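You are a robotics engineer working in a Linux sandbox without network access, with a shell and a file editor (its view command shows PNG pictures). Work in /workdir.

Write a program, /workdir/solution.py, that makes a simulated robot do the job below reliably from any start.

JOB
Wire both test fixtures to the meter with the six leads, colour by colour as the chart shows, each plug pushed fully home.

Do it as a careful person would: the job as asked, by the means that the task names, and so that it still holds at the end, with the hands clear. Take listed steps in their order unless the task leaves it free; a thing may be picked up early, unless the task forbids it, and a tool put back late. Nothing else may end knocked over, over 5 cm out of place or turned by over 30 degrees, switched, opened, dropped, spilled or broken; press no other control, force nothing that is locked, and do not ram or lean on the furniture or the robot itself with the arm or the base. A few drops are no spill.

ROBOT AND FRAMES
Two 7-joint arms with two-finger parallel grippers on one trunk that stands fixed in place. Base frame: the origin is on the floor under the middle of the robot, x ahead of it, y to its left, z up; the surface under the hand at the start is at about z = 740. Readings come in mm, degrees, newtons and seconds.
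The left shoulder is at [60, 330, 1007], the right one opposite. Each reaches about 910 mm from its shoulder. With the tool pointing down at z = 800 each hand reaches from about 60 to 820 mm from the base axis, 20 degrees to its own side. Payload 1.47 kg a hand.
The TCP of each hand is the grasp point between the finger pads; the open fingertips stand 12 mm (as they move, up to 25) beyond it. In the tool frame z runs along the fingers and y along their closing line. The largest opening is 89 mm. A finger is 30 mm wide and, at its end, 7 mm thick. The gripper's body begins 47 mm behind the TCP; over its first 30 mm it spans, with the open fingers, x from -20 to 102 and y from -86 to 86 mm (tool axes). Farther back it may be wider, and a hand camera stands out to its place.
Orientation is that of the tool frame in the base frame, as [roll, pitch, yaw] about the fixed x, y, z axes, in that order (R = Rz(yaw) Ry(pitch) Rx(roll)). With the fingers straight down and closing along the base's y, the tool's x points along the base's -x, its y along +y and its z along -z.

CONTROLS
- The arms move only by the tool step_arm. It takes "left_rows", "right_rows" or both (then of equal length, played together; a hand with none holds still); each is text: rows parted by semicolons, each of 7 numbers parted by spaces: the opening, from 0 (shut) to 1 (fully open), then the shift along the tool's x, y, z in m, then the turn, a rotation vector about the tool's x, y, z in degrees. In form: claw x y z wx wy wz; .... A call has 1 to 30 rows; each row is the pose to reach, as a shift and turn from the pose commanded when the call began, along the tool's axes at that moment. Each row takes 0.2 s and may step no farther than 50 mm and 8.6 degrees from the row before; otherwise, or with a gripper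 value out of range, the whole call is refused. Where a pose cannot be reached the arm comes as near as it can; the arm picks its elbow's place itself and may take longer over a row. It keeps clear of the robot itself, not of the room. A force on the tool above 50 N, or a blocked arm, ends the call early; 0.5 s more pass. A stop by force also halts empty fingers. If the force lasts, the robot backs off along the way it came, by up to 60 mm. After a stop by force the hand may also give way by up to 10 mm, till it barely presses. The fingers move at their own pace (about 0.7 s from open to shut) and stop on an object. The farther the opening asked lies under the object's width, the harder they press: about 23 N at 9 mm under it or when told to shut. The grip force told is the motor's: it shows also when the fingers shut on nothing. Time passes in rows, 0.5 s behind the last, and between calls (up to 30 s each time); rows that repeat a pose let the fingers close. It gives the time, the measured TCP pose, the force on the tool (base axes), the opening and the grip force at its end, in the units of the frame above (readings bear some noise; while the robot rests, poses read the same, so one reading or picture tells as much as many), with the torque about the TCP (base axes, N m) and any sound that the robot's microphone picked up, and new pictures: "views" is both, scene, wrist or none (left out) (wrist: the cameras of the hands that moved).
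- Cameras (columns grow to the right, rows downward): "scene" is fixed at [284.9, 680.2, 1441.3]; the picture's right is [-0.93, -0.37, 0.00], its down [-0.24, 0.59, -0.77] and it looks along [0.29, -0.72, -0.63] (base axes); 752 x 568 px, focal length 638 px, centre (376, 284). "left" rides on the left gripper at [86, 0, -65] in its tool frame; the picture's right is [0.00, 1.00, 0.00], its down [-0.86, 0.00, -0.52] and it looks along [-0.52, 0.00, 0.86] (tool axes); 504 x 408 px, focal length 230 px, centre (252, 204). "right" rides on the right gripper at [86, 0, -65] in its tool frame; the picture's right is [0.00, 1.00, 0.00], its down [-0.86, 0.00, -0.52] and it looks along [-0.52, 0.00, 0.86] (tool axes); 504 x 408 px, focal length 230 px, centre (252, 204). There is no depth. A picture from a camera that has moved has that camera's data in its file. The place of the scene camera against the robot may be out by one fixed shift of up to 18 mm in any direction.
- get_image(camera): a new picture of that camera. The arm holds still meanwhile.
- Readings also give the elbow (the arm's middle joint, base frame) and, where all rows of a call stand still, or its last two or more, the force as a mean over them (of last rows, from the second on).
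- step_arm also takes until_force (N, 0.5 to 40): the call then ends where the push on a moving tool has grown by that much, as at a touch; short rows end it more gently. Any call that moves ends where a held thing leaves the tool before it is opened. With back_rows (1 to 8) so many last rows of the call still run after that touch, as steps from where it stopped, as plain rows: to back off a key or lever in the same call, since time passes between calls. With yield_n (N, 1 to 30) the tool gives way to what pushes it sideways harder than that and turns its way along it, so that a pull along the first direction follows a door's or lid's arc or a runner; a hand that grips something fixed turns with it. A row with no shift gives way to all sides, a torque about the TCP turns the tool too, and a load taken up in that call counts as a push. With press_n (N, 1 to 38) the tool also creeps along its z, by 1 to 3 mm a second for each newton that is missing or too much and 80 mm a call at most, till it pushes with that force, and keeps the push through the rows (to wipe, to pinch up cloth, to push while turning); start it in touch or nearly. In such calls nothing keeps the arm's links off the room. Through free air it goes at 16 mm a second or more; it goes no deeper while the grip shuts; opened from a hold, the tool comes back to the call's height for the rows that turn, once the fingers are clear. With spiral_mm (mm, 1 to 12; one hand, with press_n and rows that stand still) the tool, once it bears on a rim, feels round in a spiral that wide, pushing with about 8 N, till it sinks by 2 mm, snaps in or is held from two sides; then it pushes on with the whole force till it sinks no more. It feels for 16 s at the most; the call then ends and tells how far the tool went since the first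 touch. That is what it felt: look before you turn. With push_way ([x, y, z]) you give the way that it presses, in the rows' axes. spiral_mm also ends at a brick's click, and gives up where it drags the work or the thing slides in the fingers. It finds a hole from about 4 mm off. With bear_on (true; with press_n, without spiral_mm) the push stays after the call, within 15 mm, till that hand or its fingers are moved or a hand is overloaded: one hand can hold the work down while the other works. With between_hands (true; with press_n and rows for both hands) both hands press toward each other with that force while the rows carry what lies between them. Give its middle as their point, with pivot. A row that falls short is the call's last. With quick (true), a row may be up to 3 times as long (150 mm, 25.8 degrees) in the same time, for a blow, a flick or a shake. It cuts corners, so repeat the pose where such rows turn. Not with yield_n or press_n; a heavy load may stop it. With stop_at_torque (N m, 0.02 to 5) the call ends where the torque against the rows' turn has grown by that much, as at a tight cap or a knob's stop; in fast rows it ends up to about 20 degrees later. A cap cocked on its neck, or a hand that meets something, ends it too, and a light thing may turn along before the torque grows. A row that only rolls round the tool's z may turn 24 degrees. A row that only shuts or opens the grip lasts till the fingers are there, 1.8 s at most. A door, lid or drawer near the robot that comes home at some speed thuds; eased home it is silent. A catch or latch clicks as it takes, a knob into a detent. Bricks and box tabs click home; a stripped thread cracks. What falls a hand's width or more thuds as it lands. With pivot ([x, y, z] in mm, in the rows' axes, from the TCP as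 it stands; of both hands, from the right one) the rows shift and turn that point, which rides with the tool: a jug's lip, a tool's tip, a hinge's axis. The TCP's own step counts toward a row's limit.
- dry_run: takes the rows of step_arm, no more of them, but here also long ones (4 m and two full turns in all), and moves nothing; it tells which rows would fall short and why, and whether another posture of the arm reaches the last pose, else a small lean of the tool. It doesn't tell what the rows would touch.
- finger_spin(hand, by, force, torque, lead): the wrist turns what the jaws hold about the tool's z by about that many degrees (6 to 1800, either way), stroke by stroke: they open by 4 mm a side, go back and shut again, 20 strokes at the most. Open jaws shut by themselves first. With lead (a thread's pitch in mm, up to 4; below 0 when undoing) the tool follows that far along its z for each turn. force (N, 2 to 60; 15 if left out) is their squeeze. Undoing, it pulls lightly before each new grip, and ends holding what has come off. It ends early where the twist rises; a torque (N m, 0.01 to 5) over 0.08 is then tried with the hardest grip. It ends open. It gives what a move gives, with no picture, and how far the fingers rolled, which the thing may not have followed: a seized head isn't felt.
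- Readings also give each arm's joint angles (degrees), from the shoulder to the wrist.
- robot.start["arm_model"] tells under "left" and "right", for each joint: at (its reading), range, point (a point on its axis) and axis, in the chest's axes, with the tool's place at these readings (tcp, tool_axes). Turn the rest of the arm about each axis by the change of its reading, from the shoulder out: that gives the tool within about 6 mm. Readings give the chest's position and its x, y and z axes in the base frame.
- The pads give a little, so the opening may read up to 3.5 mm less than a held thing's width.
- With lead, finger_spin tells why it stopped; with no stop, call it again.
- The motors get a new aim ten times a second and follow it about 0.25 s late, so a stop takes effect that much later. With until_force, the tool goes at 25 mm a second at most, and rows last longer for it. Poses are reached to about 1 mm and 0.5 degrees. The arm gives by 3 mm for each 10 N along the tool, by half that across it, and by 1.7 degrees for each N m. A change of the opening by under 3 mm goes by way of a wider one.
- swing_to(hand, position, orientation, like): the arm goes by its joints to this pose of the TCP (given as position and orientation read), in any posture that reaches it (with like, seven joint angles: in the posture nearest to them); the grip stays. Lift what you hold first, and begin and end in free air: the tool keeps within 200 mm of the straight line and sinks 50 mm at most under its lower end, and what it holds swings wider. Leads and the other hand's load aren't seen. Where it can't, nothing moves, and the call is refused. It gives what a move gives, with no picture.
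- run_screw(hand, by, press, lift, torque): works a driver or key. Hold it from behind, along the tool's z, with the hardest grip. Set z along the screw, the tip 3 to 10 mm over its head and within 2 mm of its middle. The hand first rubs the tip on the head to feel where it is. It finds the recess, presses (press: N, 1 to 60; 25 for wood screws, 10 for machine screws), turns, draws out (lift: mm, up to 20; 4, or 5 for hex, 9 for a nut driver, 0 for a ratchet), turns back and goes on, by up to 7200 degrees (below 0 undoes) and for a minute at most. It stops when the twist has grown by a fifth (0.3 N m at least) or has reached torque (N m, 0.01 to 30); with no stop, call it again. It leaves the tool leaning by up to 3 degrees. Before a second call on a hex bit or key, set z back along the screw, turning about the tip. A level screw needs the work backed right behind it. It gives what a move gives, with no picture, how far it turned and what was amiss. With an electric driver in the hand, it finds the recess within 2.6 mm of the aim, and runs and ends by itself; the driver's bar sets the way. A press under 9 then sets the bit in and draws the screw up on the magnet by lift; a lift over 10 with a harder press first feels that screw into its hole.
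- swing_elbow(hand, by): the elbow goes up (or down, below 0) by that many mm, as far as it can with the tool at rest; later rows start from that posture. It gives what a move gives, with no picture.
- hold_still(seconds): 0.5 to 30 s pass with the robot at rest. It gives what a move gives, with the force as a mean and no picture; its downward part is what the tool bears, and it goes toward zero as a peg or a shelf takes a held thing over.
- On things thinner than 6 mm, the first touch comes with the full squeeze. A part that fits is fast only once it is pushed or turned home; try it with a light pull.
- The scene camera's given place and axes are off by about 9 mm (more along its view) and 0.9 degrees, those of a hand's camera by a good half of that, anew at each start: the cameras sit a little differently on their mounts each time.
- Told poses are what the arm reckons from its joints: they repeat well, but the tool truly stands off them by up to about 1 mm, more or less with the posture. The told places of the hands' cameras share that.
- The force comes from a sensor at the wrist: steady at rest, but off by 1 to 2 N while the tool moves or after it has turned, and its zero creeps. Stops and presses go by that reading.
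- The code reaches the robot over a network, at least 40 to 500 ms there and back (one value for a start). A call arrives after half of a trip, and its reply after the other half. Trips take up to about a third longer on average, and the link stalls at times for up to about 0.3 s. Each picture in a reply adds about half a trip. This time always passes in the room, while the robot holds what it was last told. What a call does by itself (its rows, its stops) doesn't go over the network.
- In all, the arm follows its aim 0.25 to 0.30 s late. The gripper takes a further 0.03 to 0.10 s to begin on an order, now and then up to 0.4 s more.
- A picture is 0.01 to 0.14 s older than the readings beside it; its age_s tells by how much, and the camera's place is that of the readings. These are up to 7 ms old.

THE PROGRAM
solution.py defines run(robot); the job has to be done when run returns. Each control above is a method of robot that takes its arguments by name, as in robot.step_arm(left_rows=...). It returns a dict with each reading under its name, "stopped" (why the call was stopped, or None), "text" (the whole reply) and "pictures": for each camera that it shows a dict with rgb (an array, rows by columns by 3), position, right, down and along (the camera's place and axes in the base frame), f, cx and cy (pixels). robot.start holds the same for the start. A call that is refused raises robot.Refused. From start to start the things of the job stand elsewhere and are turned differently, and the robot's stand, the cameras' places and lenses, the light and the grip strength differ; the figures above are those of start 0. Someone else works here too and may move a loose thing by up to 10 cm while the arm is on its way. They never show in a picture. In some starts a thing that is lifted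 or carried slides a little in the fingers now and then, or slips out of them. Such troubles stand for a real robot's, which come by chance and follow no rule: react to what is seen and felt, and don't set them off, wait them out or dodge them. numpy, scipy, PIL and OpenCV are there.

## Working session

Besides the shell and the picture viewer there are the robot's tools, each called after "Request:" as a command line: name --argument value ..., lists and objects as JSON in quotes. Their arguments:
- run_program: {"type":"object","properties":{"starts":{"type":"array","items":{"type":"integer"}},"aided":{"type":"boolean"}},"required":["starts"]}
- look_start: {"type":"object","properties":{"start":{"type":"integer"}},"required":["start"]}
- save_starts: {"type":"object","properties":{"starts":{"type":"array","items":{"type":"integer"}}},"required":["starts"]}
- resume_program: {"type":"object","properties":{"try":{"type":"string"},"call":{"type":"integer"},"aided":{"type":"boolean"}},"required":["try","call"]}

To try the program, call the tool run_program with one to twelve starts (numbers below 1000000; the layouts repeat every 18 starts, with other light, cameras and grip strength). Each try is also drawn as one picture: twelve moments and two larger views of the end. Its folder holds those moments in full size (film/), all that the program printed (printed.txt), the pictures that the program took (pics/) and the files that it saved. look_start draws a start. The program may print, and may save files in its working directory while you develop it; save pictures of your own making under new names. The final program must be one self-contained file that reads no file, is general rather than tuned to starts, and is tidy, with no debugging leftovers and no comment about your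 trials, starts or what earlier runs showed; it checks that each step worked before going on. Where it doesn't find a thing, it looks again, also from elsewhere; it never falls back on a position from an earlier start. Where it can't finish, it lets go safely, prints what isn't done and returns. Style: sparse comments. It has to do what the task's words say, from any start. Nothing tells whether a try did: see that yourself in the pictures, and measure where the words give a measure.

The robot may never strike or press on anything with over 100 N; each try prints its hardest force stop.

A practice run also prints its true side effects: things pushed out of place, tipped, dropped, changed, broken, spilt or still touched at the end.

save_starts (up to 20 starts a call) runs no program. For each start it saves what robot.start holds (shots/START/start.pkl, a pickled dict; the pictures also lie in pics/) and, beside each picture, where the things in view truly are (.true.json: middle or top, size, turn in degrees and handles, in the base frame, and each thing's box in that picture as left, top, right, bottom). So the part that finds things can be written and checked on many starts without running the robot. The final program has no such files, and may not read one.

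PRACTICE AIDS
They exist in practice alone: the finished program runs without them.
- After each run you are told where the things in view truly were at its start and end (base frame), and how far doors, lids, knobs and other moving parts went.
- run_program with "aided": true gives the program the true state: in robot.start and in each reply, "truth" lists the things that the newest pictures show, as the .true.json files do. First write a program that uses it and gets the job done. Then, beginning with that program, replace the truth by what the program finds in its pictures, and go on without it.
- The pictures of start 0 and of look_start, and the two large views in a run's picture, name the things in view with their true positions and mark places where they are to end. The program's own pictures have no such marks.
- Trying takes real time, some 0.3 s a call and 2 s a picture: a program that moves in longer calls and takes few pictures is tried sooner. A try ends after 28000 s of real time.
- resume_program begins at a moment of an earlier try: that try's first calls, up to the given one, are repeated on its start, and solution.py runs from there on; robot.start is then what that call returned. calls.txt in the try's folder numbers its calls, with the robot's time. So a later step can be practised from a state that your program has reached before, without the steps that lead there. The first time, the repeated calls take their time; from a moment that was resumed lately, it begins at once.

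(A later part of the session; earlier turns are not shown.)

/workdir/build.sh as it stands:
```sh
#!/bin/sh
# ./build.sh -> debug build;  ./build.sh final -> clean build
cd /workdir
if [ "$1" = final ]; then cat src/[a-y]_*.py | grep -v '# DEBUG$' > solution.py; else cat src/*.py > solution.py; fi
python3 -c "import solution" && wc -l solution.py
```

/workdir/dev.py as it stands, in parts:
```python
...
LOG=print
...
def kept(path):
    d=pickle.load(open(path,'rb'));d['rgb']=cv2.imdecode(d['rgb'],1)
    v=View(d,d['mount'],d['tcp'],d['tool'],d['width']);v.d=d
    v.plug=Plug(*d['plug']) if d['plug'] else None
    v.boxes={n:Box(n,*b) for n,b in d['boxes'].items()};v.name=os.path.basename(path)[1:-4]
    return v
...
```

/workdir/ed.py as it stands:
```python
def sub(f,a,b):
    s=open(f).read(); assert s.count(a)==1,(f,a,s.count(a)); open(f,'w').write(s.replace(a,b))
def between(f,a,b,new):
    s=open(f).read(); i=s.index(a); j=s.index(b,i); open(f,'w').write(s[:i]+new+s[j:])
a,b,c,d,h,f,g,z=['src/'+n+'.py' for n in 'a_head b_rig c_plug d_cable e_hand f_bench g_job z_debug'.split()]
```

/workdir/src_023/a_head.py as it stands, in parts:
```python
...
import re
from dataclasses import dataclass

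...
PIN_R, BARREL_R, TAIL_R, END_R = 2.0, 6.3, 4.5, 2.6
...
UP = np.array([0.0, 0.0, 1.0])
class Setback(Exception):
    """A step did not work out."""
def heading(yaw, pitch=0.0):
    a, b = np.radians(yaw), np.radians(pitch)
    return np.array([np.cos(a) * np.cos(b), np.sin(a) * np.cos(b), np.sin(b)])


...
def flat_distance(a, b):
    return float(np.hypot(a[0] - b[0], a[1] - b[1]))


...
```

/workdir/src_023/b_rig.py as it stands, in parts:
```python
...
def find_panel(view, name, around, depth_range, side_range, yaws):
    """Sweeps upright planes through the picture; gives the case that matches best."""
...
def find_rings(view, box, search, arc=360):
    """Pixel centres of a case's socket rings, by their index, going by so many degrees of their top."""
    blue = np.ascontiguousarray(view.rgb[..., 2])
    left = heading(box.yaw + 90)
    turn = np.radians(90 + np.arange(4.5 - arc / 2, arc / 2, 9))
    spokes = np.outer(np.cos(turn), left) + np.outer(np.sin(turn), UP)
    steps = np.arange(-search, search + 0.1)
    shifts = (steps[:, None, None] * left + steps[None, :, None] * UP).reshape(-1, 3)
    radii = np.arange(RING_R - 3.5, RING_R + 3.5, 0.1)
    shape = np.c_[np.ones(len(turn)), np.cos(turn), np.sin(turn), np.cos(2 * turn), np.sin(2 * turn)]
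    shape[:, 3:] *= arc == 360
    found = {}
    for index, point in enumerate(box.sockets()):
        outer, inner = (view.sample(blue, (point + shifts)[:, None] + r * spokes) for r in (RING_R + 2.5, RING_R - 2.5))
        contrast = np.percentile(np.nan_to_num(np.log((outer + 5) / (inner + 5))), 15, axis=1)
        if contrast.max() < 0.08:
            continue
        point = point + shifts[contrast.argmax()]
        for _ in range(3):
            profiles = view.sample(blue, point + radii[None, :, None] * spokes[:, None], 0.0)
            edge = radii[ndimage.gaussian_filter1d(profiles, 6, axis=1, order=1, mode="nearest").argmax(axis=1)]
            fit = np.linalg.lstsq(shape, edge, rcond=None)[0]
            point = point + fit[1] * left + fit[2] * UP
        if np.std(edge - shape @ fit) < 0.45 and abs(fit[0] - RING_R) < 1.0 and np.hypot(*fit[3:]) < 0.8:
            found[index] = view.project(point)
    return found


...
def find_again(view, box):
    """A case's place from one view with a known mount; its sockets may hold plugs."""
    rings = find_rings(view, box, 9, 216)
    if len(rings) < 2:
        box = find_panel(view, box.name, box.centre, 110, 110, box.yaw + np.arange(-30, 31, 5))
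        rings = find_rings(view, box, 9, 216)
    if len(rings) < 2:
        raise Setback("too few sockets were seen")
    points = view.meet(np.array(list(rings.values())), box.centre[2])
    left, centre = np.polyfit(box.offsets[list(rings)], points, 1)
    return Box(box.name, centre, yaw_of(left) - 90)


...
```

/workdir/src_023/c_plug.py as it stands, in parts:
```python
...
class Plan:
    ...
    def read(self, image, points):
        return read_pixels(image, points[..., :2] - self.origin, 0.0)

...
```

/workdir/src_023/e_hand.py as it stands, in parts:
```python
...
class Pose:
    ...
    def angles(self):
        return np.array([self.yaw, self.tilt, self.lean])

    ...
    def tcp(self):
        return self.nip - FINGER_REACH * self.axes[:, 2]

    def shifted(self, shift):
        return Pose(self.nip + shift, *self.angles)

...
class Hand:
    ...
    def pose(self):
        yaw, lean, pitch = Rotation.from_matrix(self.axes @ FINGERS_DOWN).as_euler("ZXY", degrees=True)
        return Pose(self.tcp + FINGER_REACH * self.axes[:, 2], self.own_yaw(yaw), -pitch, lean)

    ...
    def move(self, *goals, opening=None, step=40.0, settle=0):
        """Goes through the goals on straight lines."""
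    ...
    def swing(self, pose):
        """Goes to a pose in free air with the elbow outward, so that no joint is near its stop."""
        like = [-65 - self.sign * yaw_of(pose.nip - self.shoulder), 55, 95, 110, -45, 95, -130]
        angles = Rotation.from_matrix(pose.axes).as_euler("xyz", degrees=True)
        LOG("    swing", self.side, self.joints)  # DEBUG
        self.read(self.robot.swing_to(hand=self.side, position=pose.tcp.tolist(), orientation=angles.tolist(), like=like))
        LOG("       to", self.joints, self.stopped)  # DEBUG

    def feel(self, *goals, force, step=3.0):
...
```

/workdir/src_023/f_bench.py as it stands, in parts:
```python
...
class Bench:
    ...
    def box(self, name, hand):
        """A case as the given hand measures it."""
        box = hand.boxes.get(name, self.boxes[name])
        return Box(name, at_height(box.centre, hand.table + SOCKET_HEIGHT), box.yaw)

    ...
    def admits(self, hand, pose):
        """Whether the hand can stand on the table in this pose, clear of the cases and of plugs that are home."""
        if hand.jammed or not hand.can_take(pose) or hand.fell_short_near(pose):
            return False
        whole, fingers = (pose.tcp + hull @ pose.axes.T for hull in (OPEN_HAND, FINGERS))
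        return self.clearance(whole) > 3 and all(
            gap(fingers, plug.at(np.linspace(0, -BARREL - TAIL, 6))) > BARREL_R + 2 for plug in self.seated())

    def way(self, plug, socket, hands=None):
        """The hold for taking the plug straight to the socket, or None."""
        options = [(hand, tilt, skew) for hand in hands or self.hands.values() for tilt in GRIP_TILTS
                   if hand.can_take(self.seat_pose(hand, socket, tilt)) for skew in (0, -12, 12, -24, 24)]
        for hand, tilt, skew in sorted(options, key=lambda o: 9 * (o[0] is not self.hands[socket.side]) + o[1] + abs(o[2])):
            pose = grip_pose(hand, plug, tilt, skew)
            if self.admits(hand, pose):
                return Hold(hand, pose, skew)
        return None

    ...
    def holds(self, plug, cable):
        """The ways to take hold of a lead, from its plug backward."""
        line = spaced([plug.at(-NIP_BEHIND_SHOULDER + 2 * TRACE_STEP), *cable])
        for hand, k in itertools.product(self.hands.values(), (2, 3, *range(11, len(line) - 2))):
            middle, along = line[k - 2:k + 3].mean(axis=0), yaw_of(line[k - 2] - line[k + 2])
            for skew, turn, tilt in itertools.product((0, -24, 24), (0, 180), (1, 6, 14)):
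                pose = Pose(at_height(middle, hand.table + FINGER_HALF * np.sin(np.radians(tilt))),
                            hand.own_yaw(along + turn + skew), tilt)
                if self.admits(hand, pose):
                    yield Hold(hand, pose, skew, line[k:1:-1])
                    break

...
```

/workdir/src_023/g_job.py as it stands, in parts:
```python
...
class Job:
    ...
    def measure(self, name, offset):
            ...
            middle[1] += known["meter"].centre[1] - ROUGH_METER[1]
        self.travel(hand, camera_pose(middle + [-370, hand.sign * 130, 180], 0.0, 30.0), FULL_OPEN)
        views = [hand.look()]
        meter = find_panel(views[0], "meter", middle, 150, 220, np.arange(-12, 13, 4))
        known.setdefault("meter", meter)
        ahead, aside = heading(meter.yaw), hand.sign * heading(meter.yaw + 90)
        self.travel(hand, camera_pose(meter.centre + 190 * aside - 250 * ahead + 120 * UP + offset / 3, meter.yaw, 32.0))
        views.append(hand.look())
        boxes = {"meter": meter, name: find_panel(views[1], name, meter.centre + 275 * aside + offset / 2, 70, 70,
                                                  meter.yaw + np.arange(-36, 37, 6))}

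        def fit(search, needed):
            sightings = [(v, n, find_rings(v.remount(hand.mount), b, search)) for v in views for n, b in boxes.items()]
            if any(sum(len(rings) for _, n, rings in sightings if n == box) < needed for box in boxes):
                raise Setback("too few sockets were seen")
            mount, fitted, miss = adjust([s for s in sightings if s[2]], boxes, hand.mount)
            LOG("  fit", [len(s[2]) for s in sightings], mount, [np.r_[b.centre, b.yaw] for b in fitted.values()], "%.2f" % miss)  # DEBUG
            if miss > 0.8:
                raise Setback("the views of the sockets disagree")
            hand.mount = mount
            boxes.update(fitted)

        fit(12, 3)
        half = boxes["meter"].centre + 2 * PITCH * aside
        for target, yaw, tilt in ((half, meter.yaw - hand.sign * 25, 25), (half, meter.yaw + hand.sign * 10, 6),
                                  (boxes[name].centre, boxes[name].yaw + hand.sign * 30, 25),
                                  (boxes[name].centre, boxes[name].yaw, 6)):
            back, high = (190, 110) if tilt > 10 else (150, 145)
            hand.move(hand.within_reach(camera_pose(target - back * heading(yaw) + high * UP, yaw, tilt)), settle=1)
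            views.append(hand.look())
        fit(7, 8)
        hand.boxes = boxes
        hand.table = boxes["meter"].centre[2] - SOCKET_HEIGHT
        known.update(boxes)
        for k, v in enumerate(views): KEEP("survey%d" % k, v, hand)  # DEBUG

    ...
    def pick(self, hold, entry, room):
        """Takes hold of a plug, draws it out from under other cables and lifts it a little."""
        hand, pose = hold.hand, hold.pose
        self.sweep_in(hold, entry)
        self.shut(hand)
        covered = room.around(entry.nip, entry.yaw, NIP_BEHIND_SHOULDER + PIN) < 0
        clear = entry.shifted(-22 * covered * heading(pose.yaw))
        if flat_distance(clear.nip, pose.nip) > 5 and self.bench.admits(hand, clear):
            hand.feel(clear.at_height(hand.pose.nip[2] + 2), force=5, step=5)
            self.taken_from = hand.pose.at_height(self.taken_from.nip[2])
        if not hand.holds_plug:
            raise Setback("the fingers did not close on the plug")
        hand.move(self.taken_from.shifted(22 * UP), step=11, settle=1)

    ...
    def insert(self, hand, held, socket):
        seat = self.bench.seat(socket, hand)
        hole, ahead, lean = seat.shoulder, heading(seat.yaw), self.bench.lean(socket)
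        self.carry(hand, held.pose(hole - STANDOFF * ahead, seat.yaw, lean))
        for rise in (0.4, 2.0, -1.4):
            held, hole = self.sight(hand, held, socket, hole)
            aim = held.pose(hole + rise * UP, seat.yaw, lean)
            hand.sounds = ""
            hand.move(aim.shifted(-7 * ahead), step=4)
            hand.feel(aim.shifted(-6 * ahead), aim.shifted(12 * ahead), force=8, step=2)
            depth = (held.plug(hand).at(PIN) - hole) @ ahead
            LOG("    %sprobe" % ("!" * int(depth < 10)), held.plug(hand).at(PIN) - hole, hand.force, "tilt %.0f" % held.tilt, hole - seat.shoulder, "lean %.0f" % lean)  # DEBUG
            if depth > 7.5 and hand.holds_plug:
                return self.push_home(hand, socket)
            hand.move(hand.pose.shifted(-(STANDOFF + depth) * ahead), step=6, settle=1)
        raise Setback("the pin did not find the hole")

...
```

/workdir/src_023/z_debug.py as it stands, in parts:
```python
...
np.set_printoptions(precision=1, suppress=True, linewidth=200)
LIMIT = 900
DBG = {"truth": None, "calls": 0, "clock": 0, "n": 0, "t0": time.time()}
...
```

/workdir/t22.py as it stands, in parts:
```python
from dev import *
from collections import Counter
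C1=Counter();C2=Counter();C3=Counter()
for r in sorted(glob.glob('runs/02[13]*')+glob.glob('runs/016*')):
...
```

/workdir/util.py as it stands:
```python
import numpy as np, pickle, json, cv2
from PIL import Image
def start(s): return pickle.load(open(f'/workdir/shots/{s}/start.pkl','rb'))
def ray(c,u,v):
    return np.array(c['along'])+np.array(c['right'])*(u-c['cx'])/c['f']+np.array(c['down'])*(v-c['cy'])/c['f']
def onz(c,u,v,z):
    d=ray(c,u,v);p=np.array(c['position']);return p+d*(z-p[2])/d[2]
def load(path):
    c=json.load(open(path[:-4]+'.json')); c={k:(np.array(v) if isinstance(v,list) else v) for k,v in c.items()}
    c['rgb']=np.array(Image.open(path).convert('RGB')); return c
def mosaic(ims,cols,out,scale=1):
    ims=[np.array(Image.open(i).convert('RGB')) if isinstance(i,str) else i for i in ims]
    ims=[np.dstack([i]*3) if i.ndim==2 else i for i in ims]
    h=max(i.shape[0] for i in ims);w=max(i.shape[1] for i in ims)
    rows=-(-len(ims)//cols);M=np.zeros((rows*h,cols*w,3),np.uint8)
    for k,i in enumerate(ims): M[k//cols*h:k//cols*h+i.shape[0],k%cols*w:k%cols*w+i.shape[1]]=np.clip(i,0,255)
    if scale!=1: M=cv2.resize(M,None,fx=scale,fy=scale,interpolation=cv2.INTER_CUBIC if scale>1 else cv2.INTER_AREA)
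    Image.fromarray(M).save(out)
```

```bash
cd /workdir && python3 - <<'E'
from ed import *
sub(g,'''        boxes = {"meter": meter, name: find_panel(views[1], name, meter.centre + 275 * aside + offset / 2, 70, 70,
                                                  meter.yaw + np.arange(-36, 37, 6))}
''','''        span = 70 + np.linalg.norm(offset) / 2
        fixture = find_panel(views[1], name, meter.centre + (200 + span) * aside, span, span, meter.yaw + np.arange(-36, 37, 6))
        boxes = {"meter": meter, name: fixture}
''')
sub(g,'''            if any(sum(len(rings) for _, n, rings in sightings if n == box) < needed for box in boxes):
                raise Setback("too few sockets were seen")
''','''            counts = Counter((n, index) for _, n, rings in sightings for index in rings)
            if any(sum(counts[n, k] < times for k in range(len(b.offsets))) > spared for n, b in boxes.items()):
                raise Setback("too few sockets were seen")
''')
sub(g,'def fit(search, needed):','def fit(search, times, spared):')
sub(g,'fit(12, 3)','fit(search=12, times=1, spared=1)')
sub(g,'fit(7, 8)','fit(search=7, times=2, spared=0)')
sub(a,'from dataclasses import','from collections import Counter\nfrom dataclasses import')
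sub(b,'''        rings = find_rings(view, box, 9, 216)
    if len(rings) < 2:
        raise Setback("too few sockets were seen")
''','''        rings = find_rings(view, box, 9, 216)
        if not {0, len(box.offsets) - 1} <= set(rings):
            raise Setback("too few sockets were seen")
''')
sub(h,'''        self.read(self.robot.swing_to(hand=self.side, position=pose.tcp.tolist(), orientation=angles.tolist(), like=like))
        LOG("       to", self.joints, self.stopped)  # DEBUG
''','''        for _ in range(3):
            with contextlib.suppress(self.robot.Refused):
                return self.read(self.robot.swing_to(hand=self.side, position=pose.tcp.tolist(),
                                                     orientation=angles.tolist(), like=like))
            LOG("    !swing refused")  # DEBUG
            self.move(self.pose.shifted(15 * UP))
        raise Setback("the arm found no way to a free posture")
''')
sub(g,'''        if flat_distance(clear.nip, pose.nip) > 5 and self.bench.admits(hand, clear):''','''        if hand.width > 2 * TAIL_R and flat_distance(clear.nip, pose.nip) > 5 and self.bench.admits(hand, clear):''')
sub(g,'depth > 7.5','depth > 9.3')
sub(f,'for skew in (0, -12, 12, -24, 24)]','for skew in (0, -12, 12, -24, 24, -36, 36)]')
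sub(f,'itertools.product((0, -24, 24), (0, 180)','itertools.product((0, -24, 24, -48, 48), (0, 180)')
E
./build.sh; cat t14.py; grep -h " fit " runs/02[13]*/log.txt runs/016*/log.txt | grep -E 'fit \[[0-9], [0-9], [0-9], [0-9]\]' | sed -E 's/.*fit (\[[^]]*\]).*/\1/' | sort | uniq -c; python3 - <<'E'
from dev import *
D=[]
for f in sorted(glob.glob('runs/02[13]*/v*_survey1.pkl')+glob.glob('runs/016*/v*_survey1.pkl')):
    v=kept(f); n='A' if v.d['side']=='left' else 'B'; b=v.boxes[n];m=v.boxes['meter']
    D.append([(b.centre-m.centre)@heading(m.yaw),abs((b.centre-m.centre)@heading(m.yaw+90)),b.yaw-m.yaw])
print(np.min(D,0),np.max(D,0))
E
```

```text
1701 solution.py
from sh import *
for spec in sys.argv[1].split(','):
    run,call,col=spec.split(':')
    v=kept(glob.glob(f'runs/{run}/v{int(call):03d}_over.pkl')[0]);job=jobfor(run,v)
    side='A' if v.d['side']=='left' else 'B'
    plan=job.bench.plan(job.active,380)
    for p in plan.plugs():
        if p.score<.6 or p.colour[0]!=col: continue
        ss=[s for s in job.bench.pair(side,p.colour) if not s.filled]
        if not ss: continue
        room=Room(plan,p,job.bench.seated(),230)
        print(spec,p.middle,p.yaw,room_for(room,p))
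        hs=list(job.bench.holds(p,room.cable))
        seen=set()
        for h in sorted(hs,key=lambda h:-room.around(h.pose.nip,h.pose.yaw,opening=h.opening)):
            if h.length//15 in seen: continue
            seen.add(h.length//15)
            r=room.around(h.pose.nip,h.pose.yaw,opening=h.opening)
            if len(seen)>7: break
            eff,goal=job.bench.best_pull(room,p,ss[0],h,99)
            print('   len %.0f skew %d yaw %.0f tilt %d %s room %.1f effort %.1f'%(h.length,h.skew,h.pose.yaw,h.pose.tilt,h.hand.side,r,eff),goal and goal.nip-h.pose.nip)
      1 [2, 3, 4, 3]
      1 [2, 3, 5, 3]
      1 [3, 3, 4, 3]
      1 [3, 3, 5, 3]
      1 [3, 3, 6, 3]
      1 [4, 3, 0, 0]
      1 [4, 3, 0, 1]
      1 [4, 3, 2, 0]
      1 [4, 3, 5, 3]
      1 [5, 2, 5, 2]
      1 [5, 3, 1, 2]
      1 [5, 3, 2, 0]
      3 [5, 3, 5, 3]
      1 [6, 2, 4, 1]
      1 [6, 2, 5, 3]
      1 [6, 3, 3, 3]
      1 [6, 3, 5, 1]
      2 [6, 3, 5, 2]
     30 [6, 3, 5, 3]
      5 [6, 3, 6, 3]
[-29.9 227.9 -18.1] [ 38.4 277.8  23.5]
```

```bash
cd /workdir && python3 - <<'E'
from ed import *
sub(g,'''            counts = Counter((n, index) for _, n, rings in sightings for index in rings)
            if any(sum(counts[n, k] < times for k in range(len(b.offsets))) > spared for n, b in boxes.items()):
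''','''            seen = {box: {index for _, n, rings in sightings if n == box for index in rings} for box in boxes}
            if any(len(seen[n]) < share * len(b.offsets) for n, b in boxes.items()):
''')
sub(g,'def fit(search, times, spared):','def fit(search, share):')
sub(g,'fit(search=12, times=1, spared=1)','fit(search=12, share=0.5)')
sub(g,'fit(search=7, times=2, spared=0)','fit(search=7, share=1.0)')
sub(a,'from collections import Counter\n','')
E
./build.sh; python3 t14.py 023_start44:287:r,023_start44:377:r,023_start44:440:r 2>&1 | cut -c1-130;  python3 sh.py 023_start44:287:r,023_start44:377:r,023_start44:402:r,023_start44:440:r,023_start44:505:r | cut -c1-200
```

```text
1700 solution.py
023_start44:287:r [541.  194.  746.3] 65.0 -1.0
   len 115 skew 0 yaw 76 tilt 1 left room 44.8 effort 2.3 [-95.3  55.    0. ]
   len 100 skew 0 yaw 72 tilt 1 left room 43.9 effort 2.0 [-89.3  32.5   0. ]
   len 120 skew 0 yaw 75 tilt 1 left room 42.3 effort 2.4 [-103.4   37.6    0. ]
   len 80 skew 0 yaw 72 tilt 1 left room 39.3 effort 1.7 [-75.2  27.4   0. ]
   len 70 skew 0 yaw 72 tilt 1 left room 38.8 effort 2.6 [-14.5 -46.5   0. ]
   len 55 skew 0 yaw 69 tilt 1 left room 37.4 effort 2.6 [-13.3 -47.    0. ]
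   len 135 skew 0 yaw 69 tilt 1 left room 32.6 effort 2.8 [-121.2   70.     0. ]
023_start44:287:r [588.2 151.5 746.3] 80.0 10.168581
   len 5 skew 48 yaw -52 tilt 1 left room 3.6 effort 7.0 [-38.1 -69.4   0. ]
   len 45 skew -48 yaw 36 tilt 14 left room -1.0 effort 7.2 [-24.2 -38.8   0. ]
   len 60 skew -48 yaw 35 tilt 6 left room -1.0 effort 8.3 [-25.5 -32.6   0. ]
   len 110 skew -48 yaw 18 tilt 1 left room -1.0 effort 7.0 [-93.6  16.5   0. ]
   len 120 skew 0 yaw 64 tilt 6 left room -1.0 effort 7.7 [-131.6   47.9    0. ]
   len 135 skew 0 yaw 59 tilt 1 left room -1.0 effort 10.0 [-145.7   53.     0. ]
   len 150 skew 0 yaw 53 tilt 1 left room -1.0 effort 11.3 [-130.2  109.3    0. ]
023_start44:377:r [604.  150.  746.3] 60.0 1.7504499
   len 230 skew 0 yaw 2 tilt 1 left room -0.6 effort 99.0 None
   len 85 skew -48 yaw 12 tilt 6 left room -1.0 effort 2.4 [-107.2   90.     0. ]
   len 90 skew -24 yaw 34 tilt 1 left room -1.0 effort 2.4 [-107.2   90.     0. ]
   len 105 skew 0 yaw 57 tilt 1 left room -1.0 effort 2.8 [-99.6 118.7   0. ]
   len 120 skew 0 yaw 67 tilt 1 left room -1.0 effort 3.3 [-187.9   68.4    0. ]
   len 135 skew 0 yaw 68 tilt 1 left room -1.0 effort 5.3 [-186.2  107.5    0. ]
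   len 150 skew 0 yaw 67 tilt 1 left room -1.0 effort 8.3 [-115.   199.2    0. ]
023_start44:440:r [611.  126.2 746.3] 55.0 -1.0
   len 220 skew 0 yaw 2 tilt 1 left room 5.9 effort 99.0 None
   len 225 skew 0 yaw -8 tilt 1 left room 4.8 effort 99.0 None
   len 80 skew -24 yaw 30 tilt 14 left room -1.0 effort 2.3 [-131.6   47.9    0. ]
   len 90 skew -24 yaw 30 tilt 1 left room -1.0 effort 2.6 [-121.2   70.     0. ]
   len 105 skew 0 yaw 58 tilt 1 left room -1.0 effort 2.7 [-134.2   77.5    0. ]
   len 120 skew 0 yaw 61 tilt 1 left room -1.0 effort 3.1 [-160.2   92.5    0. ]
   len 135 skew 0 yaw 62 tilt 1 left room -1.0 effort 3.5 [-128.6  153.2    0. ]
023_start44:287:r red [541.  194.  746.3] 65.0 left 0.0 0 yaw 65 tilt 1 [ -9.  -49.1   0. ] 0.5s
023_start44:287:r red [588.2 151.5 746.3] 80.0 left 5.0 48 yaw -52 tilt 1 [-38.1 -69.4   0. ] 0.6s
023_start44:377:r red [604.  150.  746.3] 60.0 left 95.0 0 yaw 56 tilt 1 [-107.2   90.     0. ] 0.6s
023_start44:402:r red [619.  133.2 746.3] 55.0 left 170.0 0 yaw 22 tilt 1 [-68.4 187.9   0. ] 1.0s
023_start44:440:r red [611.  126.2 746.3] 55.0 left 115.0 0 yaw 60 tilt 1 [-130.2  109.3    0. ] 1.1s
023_start44:505:r red [595.2  66.2 746.3] 110.0 left 135.0 -48 yaw 4 tilt 1 [-134.2  -77.5    0. ] 1.2s
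```

View /workdir/tmp/a.png

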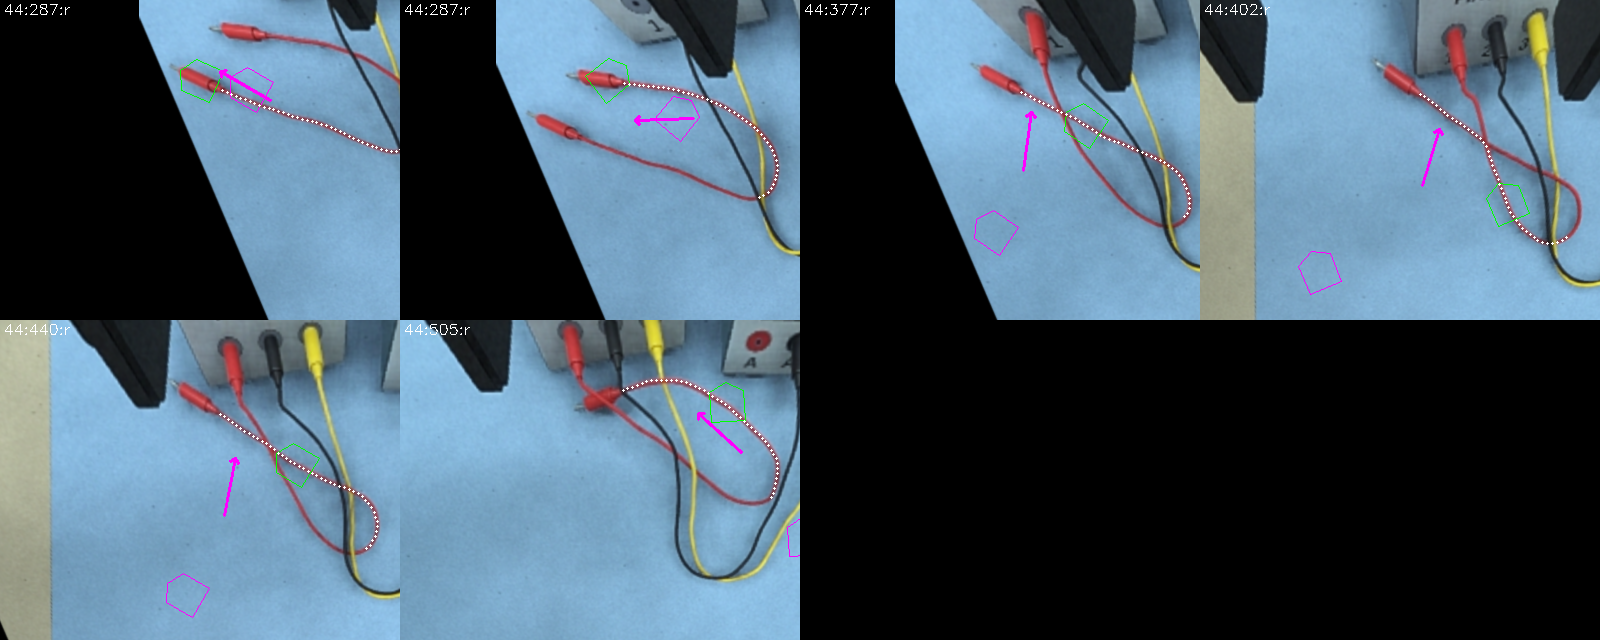

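```bash
cd /workdir && sed -i 's/^LIMIT = 900/LIMIT = 1300/' src/z_debug.py && ./build.sh
```

```text
1700 solution.py
```

Request:
run_program --starts '[55,56,60,61,62,63,65,66,69,70,76,82]'

```text
start 55: the program ran to its end; ended at 507 s after 300 calls; force stops 0; side effects: none; picture: runs/024_start55/film.png
truly, at the start (base frame, mm): red test lead middle [379.0, 215.0, 743.0]; red plug middle [502.0, 274.0, 746.0], turned -78.0 degrees; red plug middle [516.0, 211.0, 746.0], turned -78.0 degrees; black test lead middle [372.0, -5.0, 743.0]; black plug middle [508.0, -19.0, 746.0], turned -110.0 degrees; black plug middle [486.0, -80.0, 746.0], turned -110.0 degrees; yellow test lead middle [338.0, 97.0, 743.0]; yellow plug middle [474.0, 105.0, 746.0], turned -100.0 degrees; yellow plug middle [463.0, 42.0, 746.0], turned -100.0 degrees; yellow test lead middle [403.0, -138.0, 743.0]; yellow plug middle [539.0, -128.0, 746.0], turned -99.0 degrees; yellow plug middle [529.0, -191.0, 746.0], turned -99.0 degrees; black test lead middle [399.0, -472.0, 743.0]; black plug middle [513.0, -399.0, 746.0], turned -71.0 degrees; black plug middle [534.0, -459.0, 746.0], turned -71.0 degrees; red test lead middle [422.0, -242.0, 743.0]
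truly, at the end (base frame, mm): red test lead middle [527.0, 48.0, 762.0]; red plug middle [611.0, 182.0, 782.0], turned -80.0 degrees; red plug middle [595.0, 17.0, 782.0], turned -83.0 degrees; black test lead middle [484.0, 52.0, 759.0]; black plug middle [617.0, 146.0, 782.0], turned -80.0 degrees; black plug middle [599.0, -19.0, 782.0], turned -83.0 degrees; yellow test lead middle [489.0, 25.0, 760.0]; yellow plug middle [624.0, 111.0, 782.0], turned -80.0 degrees; yellow plug middle [603.0, -55.0, 782.0], turned -83.0 degrees; yellow test lead middle [493.0, -241.0, 759.0]; yellow plug middle [621.0, -197.0, 782.0], turned -83.0 degrees; yellow plug middle [623.0, -295.0, 782.0], turned -101.0 degrees; black test lead middle [510.0, -239.0, 768.0]; black plug middle [617.0, -162.0, 782.0], turned -83.0 degrees; black plug middle [616.0, -330.0, 782.0], turned -101.0 degrees; red test lead middle [493.0, -242.0, 760.0]
All twelve plugs are home.

start 56: the program ran to its end; ended at 536 s after 299 calls; force stops 0; side effects: none; picture: runs/024_start56/film.png
truly, at the start (base frame, mm): red test lead middle [324.0, 230.0, 743.0]; red plug middle [453.0, 270.0, 746.0], turned -86.0 degrees; red plug middle [459.0, 205.0, 746.0], turned -87.0 degrees; black test lead middle [346.0, 2.0, 743.0]; black plug middle [446.0, 94.0, 746.0], turned -61.0 degrees; black plug middle [477.0, 38.0, 746.0], turned -61.0 degrees; yellow test lead middle [395.0, 222.0, 743.0]; yellow plug middle [532.0, 259.0, 746.0], turned -88.0 degrees; yellow plug middle [523.0, 195.0, 746.0], turned -83.0 degrees; yellow test lead middle [363.0, -83.0, 743.0]; yellow plug middle [494.0, -36.0, 746.0], turned -82.0 degrees; yellow plug middle [494.0, -98.0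, 746.0], turned -91.0 degrees; black test lead middle [297.0, -337.0, 743.0]; black plug middle [418.0, -275.0, 746.0], turned -76.0 degrees; black plug middle [433.0, -337.0, 746.0], turned -76.0 degrees; red test lead middle [345.0, -133.0, 744.0]
truly, at the end (base frame, mm): red test lead middle [447.0, 213.0, 760.0]; red plug middle [575.0, 305.0, 782.0], turned -93.0 degrees; red plug middle [566.0, 116.0, 782.0], turned -90.0 degrees; black test lead middle [447.0, 170.0, 762.0]; black plug middle [573.0, 269.0, 782.0], turned -93.0 degrees; black plug middle [566.0, 80.0, 782.0], turned -90.0 degrees; yellow test lead middle [447.0, 152.0, 761.0]; yellow plug middle [571.0, 233.0, 782.0], turned -93.0 degrees; yellow test lead middle [440.0, -133.0, 758.0]; yellow plug middle [566.0, -100.0, 782.0], turned -90.0 degrees; yellow plug middle [570.0, -196.0, 782.0], turned -106.0 degrees; black test lead middle [479.0, -92.0, 772.0]; black plug middle [566.0, -64.0, 782.0], turned -90.0 degrees; black plug middle [560.0, -231.0, 782.0], turned -106.0 degrees; red test lead middle [441.0, -136.0, 759.0]; red plug middle [566.0, -28.0, 782.0], turned -90.0 degrees
All twelve plugs are home.

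start 60: the program ran to its end; ended at 494 s after 299 calls; force stops 0; side effects: none; picture: runs/024_start60/film.png
truly, at the start (base frame, mm): red test lead middle [472.0, 221.0, 743.0]; red plug middle [608.0, 213.0, 746.0], turned -107.0 degrees; red plug middle [590.0, 152.0, 746.0], turned -107.0 degrees; black test lead middle [467.0, -23.0, 743.0]; black plug middle [600.0, -48.0, 746.0], turned -113.0 degrees; black plug middle [574.0, -107.0, 746.0], turned -117.0 degrees; yellow test lead middle [471.0, 60.0, 743.0]; yellow plug middle [608.0, 60.0, 746.0], turned -102.0 degrees; yellow plug middle [592.0, -2.0, 746.0], turned -107.0 degrees; yellow test lead middle [437.0, -191.0, 743.0]; yellow plug middle [570.0, -166.0, 746.0], turned -93.0 degrees; yellow plug middle [568.0, -229.0, 746.0], turned -93.0 degrees; black test lead middle [430.0, -468.0, 744.0]; black plug middle [565.0, -444.0, 746.0], turned -92.0 degrees; black plug middle [560.0, -508.0, 746.0], turned -95.0 degrees; red test lead middle [480.0, -419.0, 743.0]
truly, at the end (base frame, mm): red test lead middle [537.0, 45.0, 761.0]; red plug middle [664.0, 139.0, 782.0], turned -75.0 degrees; red plug middle [660.0, -30.0, 782.0], turned -92.0 degrees; black test lead middle [541.0, 13.0, 760.0]; black plug middle [674.0, 104.0, 782.0], turned -74.0 degrees; black plug middle [658.0, -66.0, 782.0], turned -92.0 degrees; yellow test lead middle [546.0, -13.0, 761.0]; yellow plug middle [684.0, 70.0, 782.0], turned -75.0 degrees; yellow plug middle [657.0, -102.0, 782.0], turned -92.0 degrees; yellow test lead middle [538.0, -315.0, 759.0]; yellow plug middle [652.0, -246.0, 782.0], turned -92.0 degrees; yellow plug middle [678.0, -351.0, 782.0], turned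 -86.0 degrees; black test lead middle [583.0, -260.0, 771.0]; black plug middle [653.0, -210.0, 782.0], turned -92.0 degrees; black plug middle [681.0, -387.0, 782.0], turned -86.0 degrees; red test lead middle [557.0, -307.0, 759.0]
All twelve plugs are home.

start 61: the program ran to its end; ended at 580 s after 302 calls; force stops 0; side effects: none; picture: runs/024_start61/film.png
truly, at the start (base frame, mm): red test lead middle [276.0, 243.0, 742.0]; red plug middle [411.0, 261.0, 746.0], turned -96.0 degrees; red plug middle [404.0, 197.0, 746.0], turned -96.0 degrees; black test lead middle [350.0, 3.0, 743.0]; black plug middle [484.0, 25.0, 746.0], turned -94.0 degrees; black plug middle [479.0, -38.0, 746.0], turned -94.0 degrees; yellow test lead middle [348.0, 134.0, 743.0]; yellow plug middle [477.0, 178.0, 746.0], turned -85.0 degrees; yellow plug middle [483.0, 114.0, 746.0], turned -85.0 degrees; yellow test lead middle [336.0, -148.0, 743.0]; yellow plug middle [471.0, -134.0, 746.0], turned -97.0 degrees; yellow plug middle [463.0, -198.0, 746.0], turned -97.0 degrees; black test lead middle [271.0, -318.0, 743.0]; black plug middle [406.0, -346.0, 746.0], turned -117.0 degrees; black plug middle [376.0, -403.0, 746.0], turned -117.0 degrees; red test lead middle [362.0, -291.0, 743.0]
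truly, at the end (base frame, mm): red test lead middle [438.0, 103.0, 761.0]; red plug middle [552.0, 193.0, 782.0], turned -96.0 degrees; red plug middle [574.0, 23.0, 782.0], turned -90.0 degrees; black test lead middle [437.0, 67.0, 761.0]; black plug middle [548.0, 158.0, 782.0], turned -96.0 degrees; black plug middle [573.0, -13.0, 782.0], turned -90.0 degrees; yellow test lead middle [435.0, 37.0, 760.0]; yellow plug middle [545.0, 122.0, 782.0], turned -96.0 degrees; yellow test lead middle [430.0, -235.0, 758.0]; yellow plug middle [573.0, -193.0, 782.0], turned -90.0 degrees; yellow plug middle [541.0, -291.0, 782.0], turned -87.0 degrees; black test lead middle [434.0, -232.0, 762.0]; black plug middle [573.0, -157.0, 782.0], turned -90.0 degrees; black plug middle [543.0, -327.0, 782.0], turned -86.0 degrees; red test lead middle [444.0, -239.0, 760.0]; red plug middle [573.0, -121.0, 782.0], turned -90.0 degrees
All twelve plugs are home.

start 62: the program ran to its end; ended at 680 s after 371 calls; force stops 0; side effects: none; picture: runs/024_start62/film.png
truly, at the start (base frame, mm): red test lead middle [446.0, 117.0, 743.0]; red plug middle [552.0, 202.0, 746.0], turned -64.0 degrees; red plug middle [580.0, 145.0, 746.0], turned -67.0 degrees; black test lead middle [429.0, -87.0, 743.0]; black plug middle [565.0, -93.0, 746.0], turned -106.0 degrees; black plug middle [547.0, -154.0, 746.0], turned -106.0 degrees; yellow test lead middle [377.0, 54.0, 743.0]; yellow plug middle [511.0, 29.0, 746.0], turned -112.0 degrees; yellow plug middle [484.0, -30.0, 746.0], turned -115.0 degrees; yellow test lead middle [401.0, -194.0, 743.0]; yellow plug middle [535.0, -220.0, 746.0], turned -115.0 degrees; yellow plug middle [508.0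, -278.0, 746.0], turned -115.0 degrees; black test lead middle [401.0, -456.0, 743.0]; black plug middle [536.0, -441.0, 746.0], turned -98.0 degrees; black plug middle [528.0, -505.0, 746.0], turned -98.0 degrees; red test lead middle [355.0, -374.0, 743.0]
truly, at the end (base frame, mm): red test lead middle [528.0, -32.0, 762.0]; red plug middle [619.0, 82.0, 782.0], turned -80.0 degrees; red plug middle [611.0, -82.0, 782.0], turned -91.0 degrees; black test lead middle [507.0, -62.0, 762.0]; black plug middle [625.0, 47.0, 782.0], turned -80.0 degrees; black plug middle [610.0, -119.0, 782.0], turned -91.0 degrees; yellow test lead middle [498.0, -82.0, 759.0]; yellow plug middle [631.0, 12.0, 782.0], turned -80.0 degrees; yellow plug middle [609.0, -154.0, 782.0], turned -91.0 degrees; yellow test lead middle [492.0, -327.0, 759.0]; yellow plug middle [605.0, -298.0, 782.0], turned -91.0 degrees; yellow plug middle [615.0, -422.0, 782.0], turned -89.0 degrees; black test lead middle [498.0, -370.0, 764.0]; black plug middle [607.0, -262.0, 782.0], turned -91.0 degrees; black plug middle [617.0, -458.0, 782.0], turned -88.0 degrees; red test lead middle [501.0, -362.0, 761.0]
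All twelve plugs are home.

start 63: the program ran to its end; ended at 718 s after 361 calls; force stops 0; side effects: none; picture: runs/024_start63/film.png
truly, at the start (base frame, mm): red test lead middle [373.0, 336.0, 743.0]; red plug middle [512.0, 331.0, 746.0], turned -102.0 degrees; red plug middle [490.0, 272.0, 746.0], turned -105.0 degrees; black test lead middle [417.0, 0.0, 743.0]; black plug middle [550.0, 29.0, 746.0], turned -91.0 degrees; black plug middle [549.0, -35.0, 746.0], turned -91.0 degrees; yellow test lead middle [391.0, 237.0, 743.0]; yellow plug middle [520.0, 196.0, 746.0], turned -118.0 degrees; yellow plug middle [488.0, 140.0, 746.0], turned -124.0 degrees; yellow test lead middle [414.0, -83.0, 743.0]; yellow plug middle [550.0, -75.0, 746.0], turned -100.0 degrees; yellow plug middle [539.0, -138.0, 746.0], turned -100.0 degrees; black test lead middle [335.0, -294.0, 743.0]; black plug middle [467.0, -319.0, 746.0], turned -112.0 degrees; black plug middle [450.0, -363.0, 746.0], turned -104.0 degrees; red test lead middle [430.0, -295.0, 743.0]
truly, at the end (base frame, mm): red test lead middle [479.0, 161.0, 762.0]; red plug middle [590.0, 268.0, 782.0], turned -90.0 degrees; red plug middle [614.0, 72.0, 782.0], turned -92.0 degrees; black test lead middle [480.0, 119.0, 761.0]; black plug middle [590.0, 232.0, 782.0], turned -89.0 degrees; black plug middle [613.0, 36.0, 782.0], turned -92.0 degrees; yellow test lead middle [479.0, 102.0, 760.0]; yellow plug middle [590.0, 196.0, 782.0], turned -90.0 degrees; yellow plug middle [612.0, 0.0, 782.0], turned -92.0 degrees; yellow test lead middle [489.0, -210.0, 756.0]; yellow plug middle [607.0, -144.0, 782.0], turned -92.0 degrees; yellow plug middle [623.0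, -273.0, 782.0], turned -95.0 degrees; black test lead middle [494.0, -196.0, 761.0]; black plug middle [609.0, -108.0, 782.0], turned -92.0 degrees; black plug middle [619.0, -309.0, 782.0], turned -95.0 degrees; red test lead middle [502.0, -213.0, 760.0]
All twelve plugs are home.

start 65: the program ran to its end; ended at 658 s after 301 calls; force stops 0; side effects: none; picture: runs/024_start65/film.png
truly, at the start (base frame, mm): red test lead middle [510.0, 110.0, 743.0]; red plug middle [623.0, 186.0, 746.0], turned -69.0 degrees; red plug middle [645.0, 126.0, 746.0], turned -69.0 degrees; black test lead middle [510.0, -178.0, 744.0]; black plug middle [616.0, -91.0, 746.0], turned -67.0 degrees; black plug middle [642.0, -149.0, 746.0], turned -67.0 degrees; yellow test lead middle [463.0, 35.0, 743.0]; yellow plug middle [595.0, 28.0, 746.0], turned -104.0 degrees; yellow plug middle [586.0, -32.0, 746.0], turned -107.0 degrees; yellow test lead middle [511.0, -209.0, 744.0]; yellow plug middle [646.0, -224.0, 746.0], turned -110.0 degrees; yellow plug middle [625.0, -284.0, 746.0], turned -106.0 degrees; black test lead middle [439.0, -518.0, 743.0]; black plug middle [569.0, -477.0, 746.0], turned -86.0 degrees; black plug middle [573.0, -541.0, 746.0], turned -86.0 degrees; red test lead middle [521.0, -329.0, 743.0]
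truly, at the end (base frame, mm): red test lead middle [610.0, -39.0, 762.0]; red plug middle [706.0, 83.0, 782.0], turned -65.0 degrees; red plug middle [699.0, -85.0, 782.0], turned -88.0 degrees; black test lead middle [588.0, -45.0, 759.0]; black plug middle [721.0, 51.0, 782.0], turned -65.0 degrees; black plug middle [700.0, -121.0, 782.0], turned -89.0 degrees; yellow test lead middle [599.0, -84.0, 763.0]; yellow plug middle [736.0, 18.0, 782.0], turned -65.0 degrees; yellow plug middle [701.0, -157.0, 782.0], turned -89.0 degrees; yellow test lead middle [581.0, -345.0, 758.0]; yellow plug middle [704.0, -301.0, 782.0], turned -89.0 degrees; yellow plug middle [714.0, -411.0, 782.0], turned -104.0 degrees; black test lead middle [622.0, -305.0, 771.0]; black plug middle [704.0, -265.0, 782.0], turned -89.0 degrees; black plug middle [705.0, -445.0, 782.0], turned -104.0 degrees; red test lead middle [585.0, -349.0, 759.0]
All twelve plugs are home.

start 66: the program ran to its end; ended at 610 s after 298 calls; force stops 0; side effects: none; picture: runs/024_start66/film.png
truly, at the start (base frame, mm): red test lead middle [432.0, 223.0, 743.0]; red plug middle [551.0, 289.0, 746.0], turned -74.0 degrees; red plug middle [569.0, 228.0, 746.0], turned -74.0 degrees; black test lead middle [438.0, -37.0, 744.0]; black plug middle [558.0, 23.0, 746.0], turned -74.0 degrees; black plug middle [575.0, -39.0, 746.0], turned -81.0 degrees; yellow test lead middle [463.0, 72.0, 743.0]; yellow plug middle [570.0, 156.0, 746.0], turned -65.0 degrees; yellow plug middle [596.0, 98.0, 746.0], turned -65.0 degrees; yellow test lead middle [436.0, -99.0, 743.0]; yellow plug middle [570.0, -94.0, 746.0], turned -93.0 degrees; yellow plug middle [561.0,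 -154.0, 746.0], turned -101.0 degrees; black test lead middle [410.0, -437.0, 743.0]; black plug middle [530.0, -371.0, 746.0], turned -75.0 degrees; black plug middle [547.0, -433.0, 746.0], turned -75.0 degrees; red test lead middle [426.0, -283.0, 743.0]
truly, at the end (base frame, mm): red test lead middle [543.0, 118.0, 762.0]; red plug middle [670.0, 205.0, 782.0], turned -92.0 degrees; red plug middle [665.0, 25.0, 782.0], turned -94.0 degrees; black test lead middle [542.0, 76.0, 761.0]; black plug middle [669.0, 169.0, 782.0], turned -92.0 degrees; black plug middle [662.0, -11.0, 782.0], turned -94.0 degrees; yellow test lead middle [541.0, 59.0, 760.0]; yellow plug middle [668.0, 133.0, 782.0], turned -92.0 degrees; yellow plug middle [660.0, -47.0, 782.0], turned -94.0 degrees; yellow test lead middle [522.0, -228.0, 758.0]; yellow plug middle [651.0, -190.0, 782.0], turned -94.0 degrees; yellow plug middle [650.0, -287.0, 782.0], turned -96.0 degrees; black test lead middle [555.0, -202.0, 772.0]; black plug middle [654.0, -155.0, 782.0], turned -93.0 degrees; black plug middle [646.0, -322.0, 782.0], turned -97.0 degrees; red test lead middle [533.0, -232.0, 759.0]
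All twelve plugs are home.

start 69: the program ran to its end; ended at 697 s after 354 calls; force stops 0; side effects: none; picture: runs/024_start69/film.png
truly, at the start (base frame, mm): red test lead middle [338.0, 383.0, 743.0]; red plug middle [472.0, 405.0, 746.0], turned -94.0 degrees; red plug middle [467.0, 342.0, 746.0], turned -94.0 degrees; black test lead middle [321.0, 96.0, 743.0]; black plug middle [456.0, 115.0, 746.0], turned -96.0 degrees; black plug middle [449.0, 51.0, 746.0], turned -96.0 degrees; yellow test lead middle [346.0, 190.0, 743.0]; yellow plug middle [479.0, 218.0, 746.0], turned -92.0 degrees; yellow plug middle [477.0, 154.0, 746.0], turned -92.0 degrees; yellow test lead middle [401.0, -17.0, 743.0]; yellow plug middle [535.0, 8.0, 746.0], turned -93.0 degrees; yellow plug middle [531.0, -56.0, 746.0], turned -93.0 degrees; black test lead middle [316.0, -273.0, 743.0]; black plug middle [451.0, -255.0, 746.0], turned -96.0 degrees; black plug middle [445.0, -318.0, 746.0], turned -96.0 degrees; red test lead middle [393.0, -161.0, 743.0]
truly, at the end (base frame, mm): red test lead middle [477.0, 200.0, 767.0]; red plug middle [571.0, 313.0, 782.0], turned -78.0 degrees; red plug middle [574.0, 123.0, 782.0], turned -90.0 degrees; black test lead middle [453.0, 171.0, 760.0]; black plug middle [578.0, 277.0, 782.0], turned -78.0 degrees; black plug middle [574.0, 87.0, 782.0], turned -90.0 degrees; yellow test lead middle [457.0, 145.0, 759.0]; yellow plug middle [586.0, 242.0, 782.0], turned -78.0 degrees; yellow plug middle [574.0, 51.0, 782.0], turned -90.0 degrees; yellow test lead middle [441.0, -149.0, 757.0]; yellow plug middle [573.0, -93.0, 782.0], turned -90.0 degrees; yellow plug middle [562.0, -218.0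, 782.0], turned -85.0 degrees; black test lead middle [448.0, -154.0, 760.0]; black plug middle [573.0, -57.0, 782.0], turned -90.0 degrees; black plug middle [565.0, -254.0, 782.0], turned -86.0 degrees; red test lead middle [460.0, -157.0, 764.0]
All twelve plugs are home.

start 70: the program ran to its end; ended at 548 s after 292 calls; force stops 0; side effects: none; picture: runs/024_start70/film.png
truly, at the start (base frame, mm): red test lead middle [464.0, 263.0, 743.0]; red plug middle [598.0, 238.0, 746.0], turned -114.0 degrees; red plug middle [572.0, 180.0, 746.0], turned -114.0 degrees; black test lead middle [466.0, -53.0, 743.0]; black plug middle [600.0, -29.0, 746.0], turned -94.0 degrees; black plug middle [596.0, -93.0, 746.0], turned -94.0 degrees; yellow test lead middle [420.0, 74.0, 743.0]; yellow plug middle [554.0, 100.0, 746.0], turned -92.0 degrees; yellow plug middle [551.0, 36.0, 746.0], turned -92.0 degrees; yellow test lead middle [427.0, -163.0, 743.0]; yellow plug middle [563.0, -158.0, 746.0], turned -102.0 degrees; yellow plug middle [550.0, -221.0, 746.0], turned -102.0 degrees; black test lead middle [452.0, -420.0, 743.0]; black plug middle [588.0, -405.0, 746.0], turned -97.0 degrees; black plug middle [580.0, -469.0, 746.0], turned -97.0 degrees; red test lead middle [426.0, -259.0, 743.0]
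truly, at the end (base frame, mm): red test lead middle [560.0, 44.0, 767.0]; red plug middle [663.0, 150.0, 782.0], turned -74.0 degrees; red plug middle [653.0, -21.0, 782.0], turned -85.0 degrees; black test lead middle [543.0, 8.0, 758.0]; black plug middle [673.0, 116.0, 782.0], turned -74.0 degrees; black plug middle [656.0, -57.0, 782.0], turned -86.0 degrees; yellow test lead middle [548.0, -6.0, 760.0]; yellow plug middle [683.0, 81.0, 782.0], turned -74.0 degrees; yellow plug middle [659.0, -92.0, 782.0], turned -86.0 degrees; yellow test lead middle [537.0, -278.0, 760.0]; yellow plug middle [670.0, -236.0, 782.0], turned -86.0 degrees; yellow plug middle [663.0, -321.0, 782.0], turned -101.0 degrees; black test lead middle [560.0, -257.0, 766.0]; black plug middle [667.0, -200.0, 782.0], turned -85.0 degrees; black plug middle [657.0, -356.0, 782.0], turned -101.0 degrees; red test lead middle [538.0, -270.0, 761.0]
All twelve plugs are home.

start 76: the program ran to its end; ended at 617 s after 339 calls; force stops 0; side effects: none; picture: runs/024_start76/film.png
truly, at the start (base frame, mm): red test lead middle [433.0, 331.0, 743.0]; red plug middle [567.0, 359.0, 746.0], turned -92.0 degrees; red plug middle [565.0, 295.0, 746.0], turned -92.0 degrees; black test lead middle [425.0, 57.0, 743.0]; black plug middle [561.0, 89.0, 746.0], turned -90.0 degrees; black plug middle [553.0, 29.0, 746.0], turned -87.0 degrees; yellow test lead middle [375.0, 201.0, 743.0]; yellow plug middle [499.0, 256.0, 746.0], turned -79.0 degrees; yellow plug middle [511.0, 193.0, 746.0], turned -79.0 degrees; yellow test lead middle [424.0, -17.0, 743.0]; yellow plug middle [559.0, -18.0, 746.0], turned -101.0 degrees; yellow plug middle [546.0, -82.0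, 746.0], turned -108.0 degrees; black test lead middle [410.0, -406.0, 743.0]; black plug middle [511.0, -314.0, 746.0], turned -61.0 degrees; black plug middle [541.0, -370.0, 746.0], turned -61.0 degrees; red test lead middle [374.0, -206.0, 743.0]
truly, at the end (base frame, mm): red test lead middle [502.0, 222.0, 759.0]; red plug middle [634.0, 297.0, 782.0], turned -93.0 degrees; red plug middle [621.0, 130.0, 782.0], turned -95.0 degrees; black test lead middle [499.0, 184.0, 762.0]; black plug middle [632.0, 261.0, 782.0], turned -93.0 degrees; black plug middle [618.0, 94.0, 782.0], turned -95.0 degrees; yellow test lead middle [495.0, -127.0, 760.0]; yellow plug middle [619.0, -196.0, 782.0], turned -105.0 degrees; yellow plug middle [603.0, -85.0, 782.0], turned -95.0 degrees; yellow test lead middle [497.0, 156.0, 761.0]; yellow plug middle [630.0, 225.0, 782.0], turned -93.0 degrees; black test lead middle [506.0, -132.0, 766.0]; black plug middle [606.0, -49.0, 782.0], turned -95.0 degrees; black plug middle [610.0, -231.0, 782.0], turned -105.0 degrees; red test lead middle [492.0, -134.0, 758.0]; red plug middle [609.0, -13.0, 782.0], turned -95.0 degrees
All twelve plugs are home.

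start 82: the program ran to its end; ended at 723 s after 362 calls; force stops 0; side effects: none; picture: runs/024_start82/film.png
truly, at the start (base frame, mm): red test lead middle [420.0, 307.0, 743.0]; red plug middle [557.0, 315.0, 746.0], turned -100.0 degrees; red plug middle [545.0, 252.0, 746.0], turned -100.0 degrees; black test lead middle [410.0, 45.0, 743.0]; black plug middle [546.0, 62.0, 746.0], turned -97.0 degrees; black plug middle [538.0, -2.0, 746.0], turned -97.0 degrees; yellow test lead middle [311.0, 90.0, 742.0]; yellow plug middle [446.0, 108.0, 746.0], turned -96.0 degrees; yellow plug middle [439.0, 44.0, 746.0], turned -96.0 degrees; yellow test lead middle [411.0, -41.0, 743.0]; yellow plug middle [547.0, -39.0, 746.0], turned -103.0 degrees; yellow plug middle [533.0, -101.0, 746.0], turned -103.0 degrees; black test lead middle [430.0, -395.0, 743.0]; black plug middle [555.0, -366.0, 746.0], turned -94.0 degrees; black plug middle [570.0, -424.0, 746.0], turned -89.0 degrees; red test lead middle [438.0, -314.0, 743.0]
truly, at the end (base frame, mm): red test lead middle [473.0, 153.0, 760.0]; red plug middle [603.0, 241.0, 782.0], turned -89.0 degrees; red plug middle [592.0, 71.0, 782.0], turned -85.0 degrees; black test lead middle [475.0, 108.0, 761.0]; black plug middle [604.0, 205.0, 782.0], turned -89.0 degrees; black plug middle [595.0, 36.0, 782.0], turned -85.0 degrees; yellow test lead middle [477.0, 91.0, 760.0]; yellow plug middle [605.0, 169.0, 782.0], turned -89.0 degrees; yellow plug middle [598.0, 0.0, 782.0], turned -85.0 degrees; yellow test lead middle [517.0, -162.0, 764.0]; yellow plug middle [610.0, -144.0, 782.0], turned -85.0 degrees; yellow plug middle [609.0, -257.0, 782.0], turned -92.0 degrees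; black test lead middle [514.0, -192.0, 769.0]; black plug middle [607.0, -108.0, 782.0], turned -85.0 degrees; black plug middle [608.0, -293.0, 782.0], turned -93.0 degrees; red test lead middle [510.0, -181.0, 759.0]
All twelve plugs are home.
```

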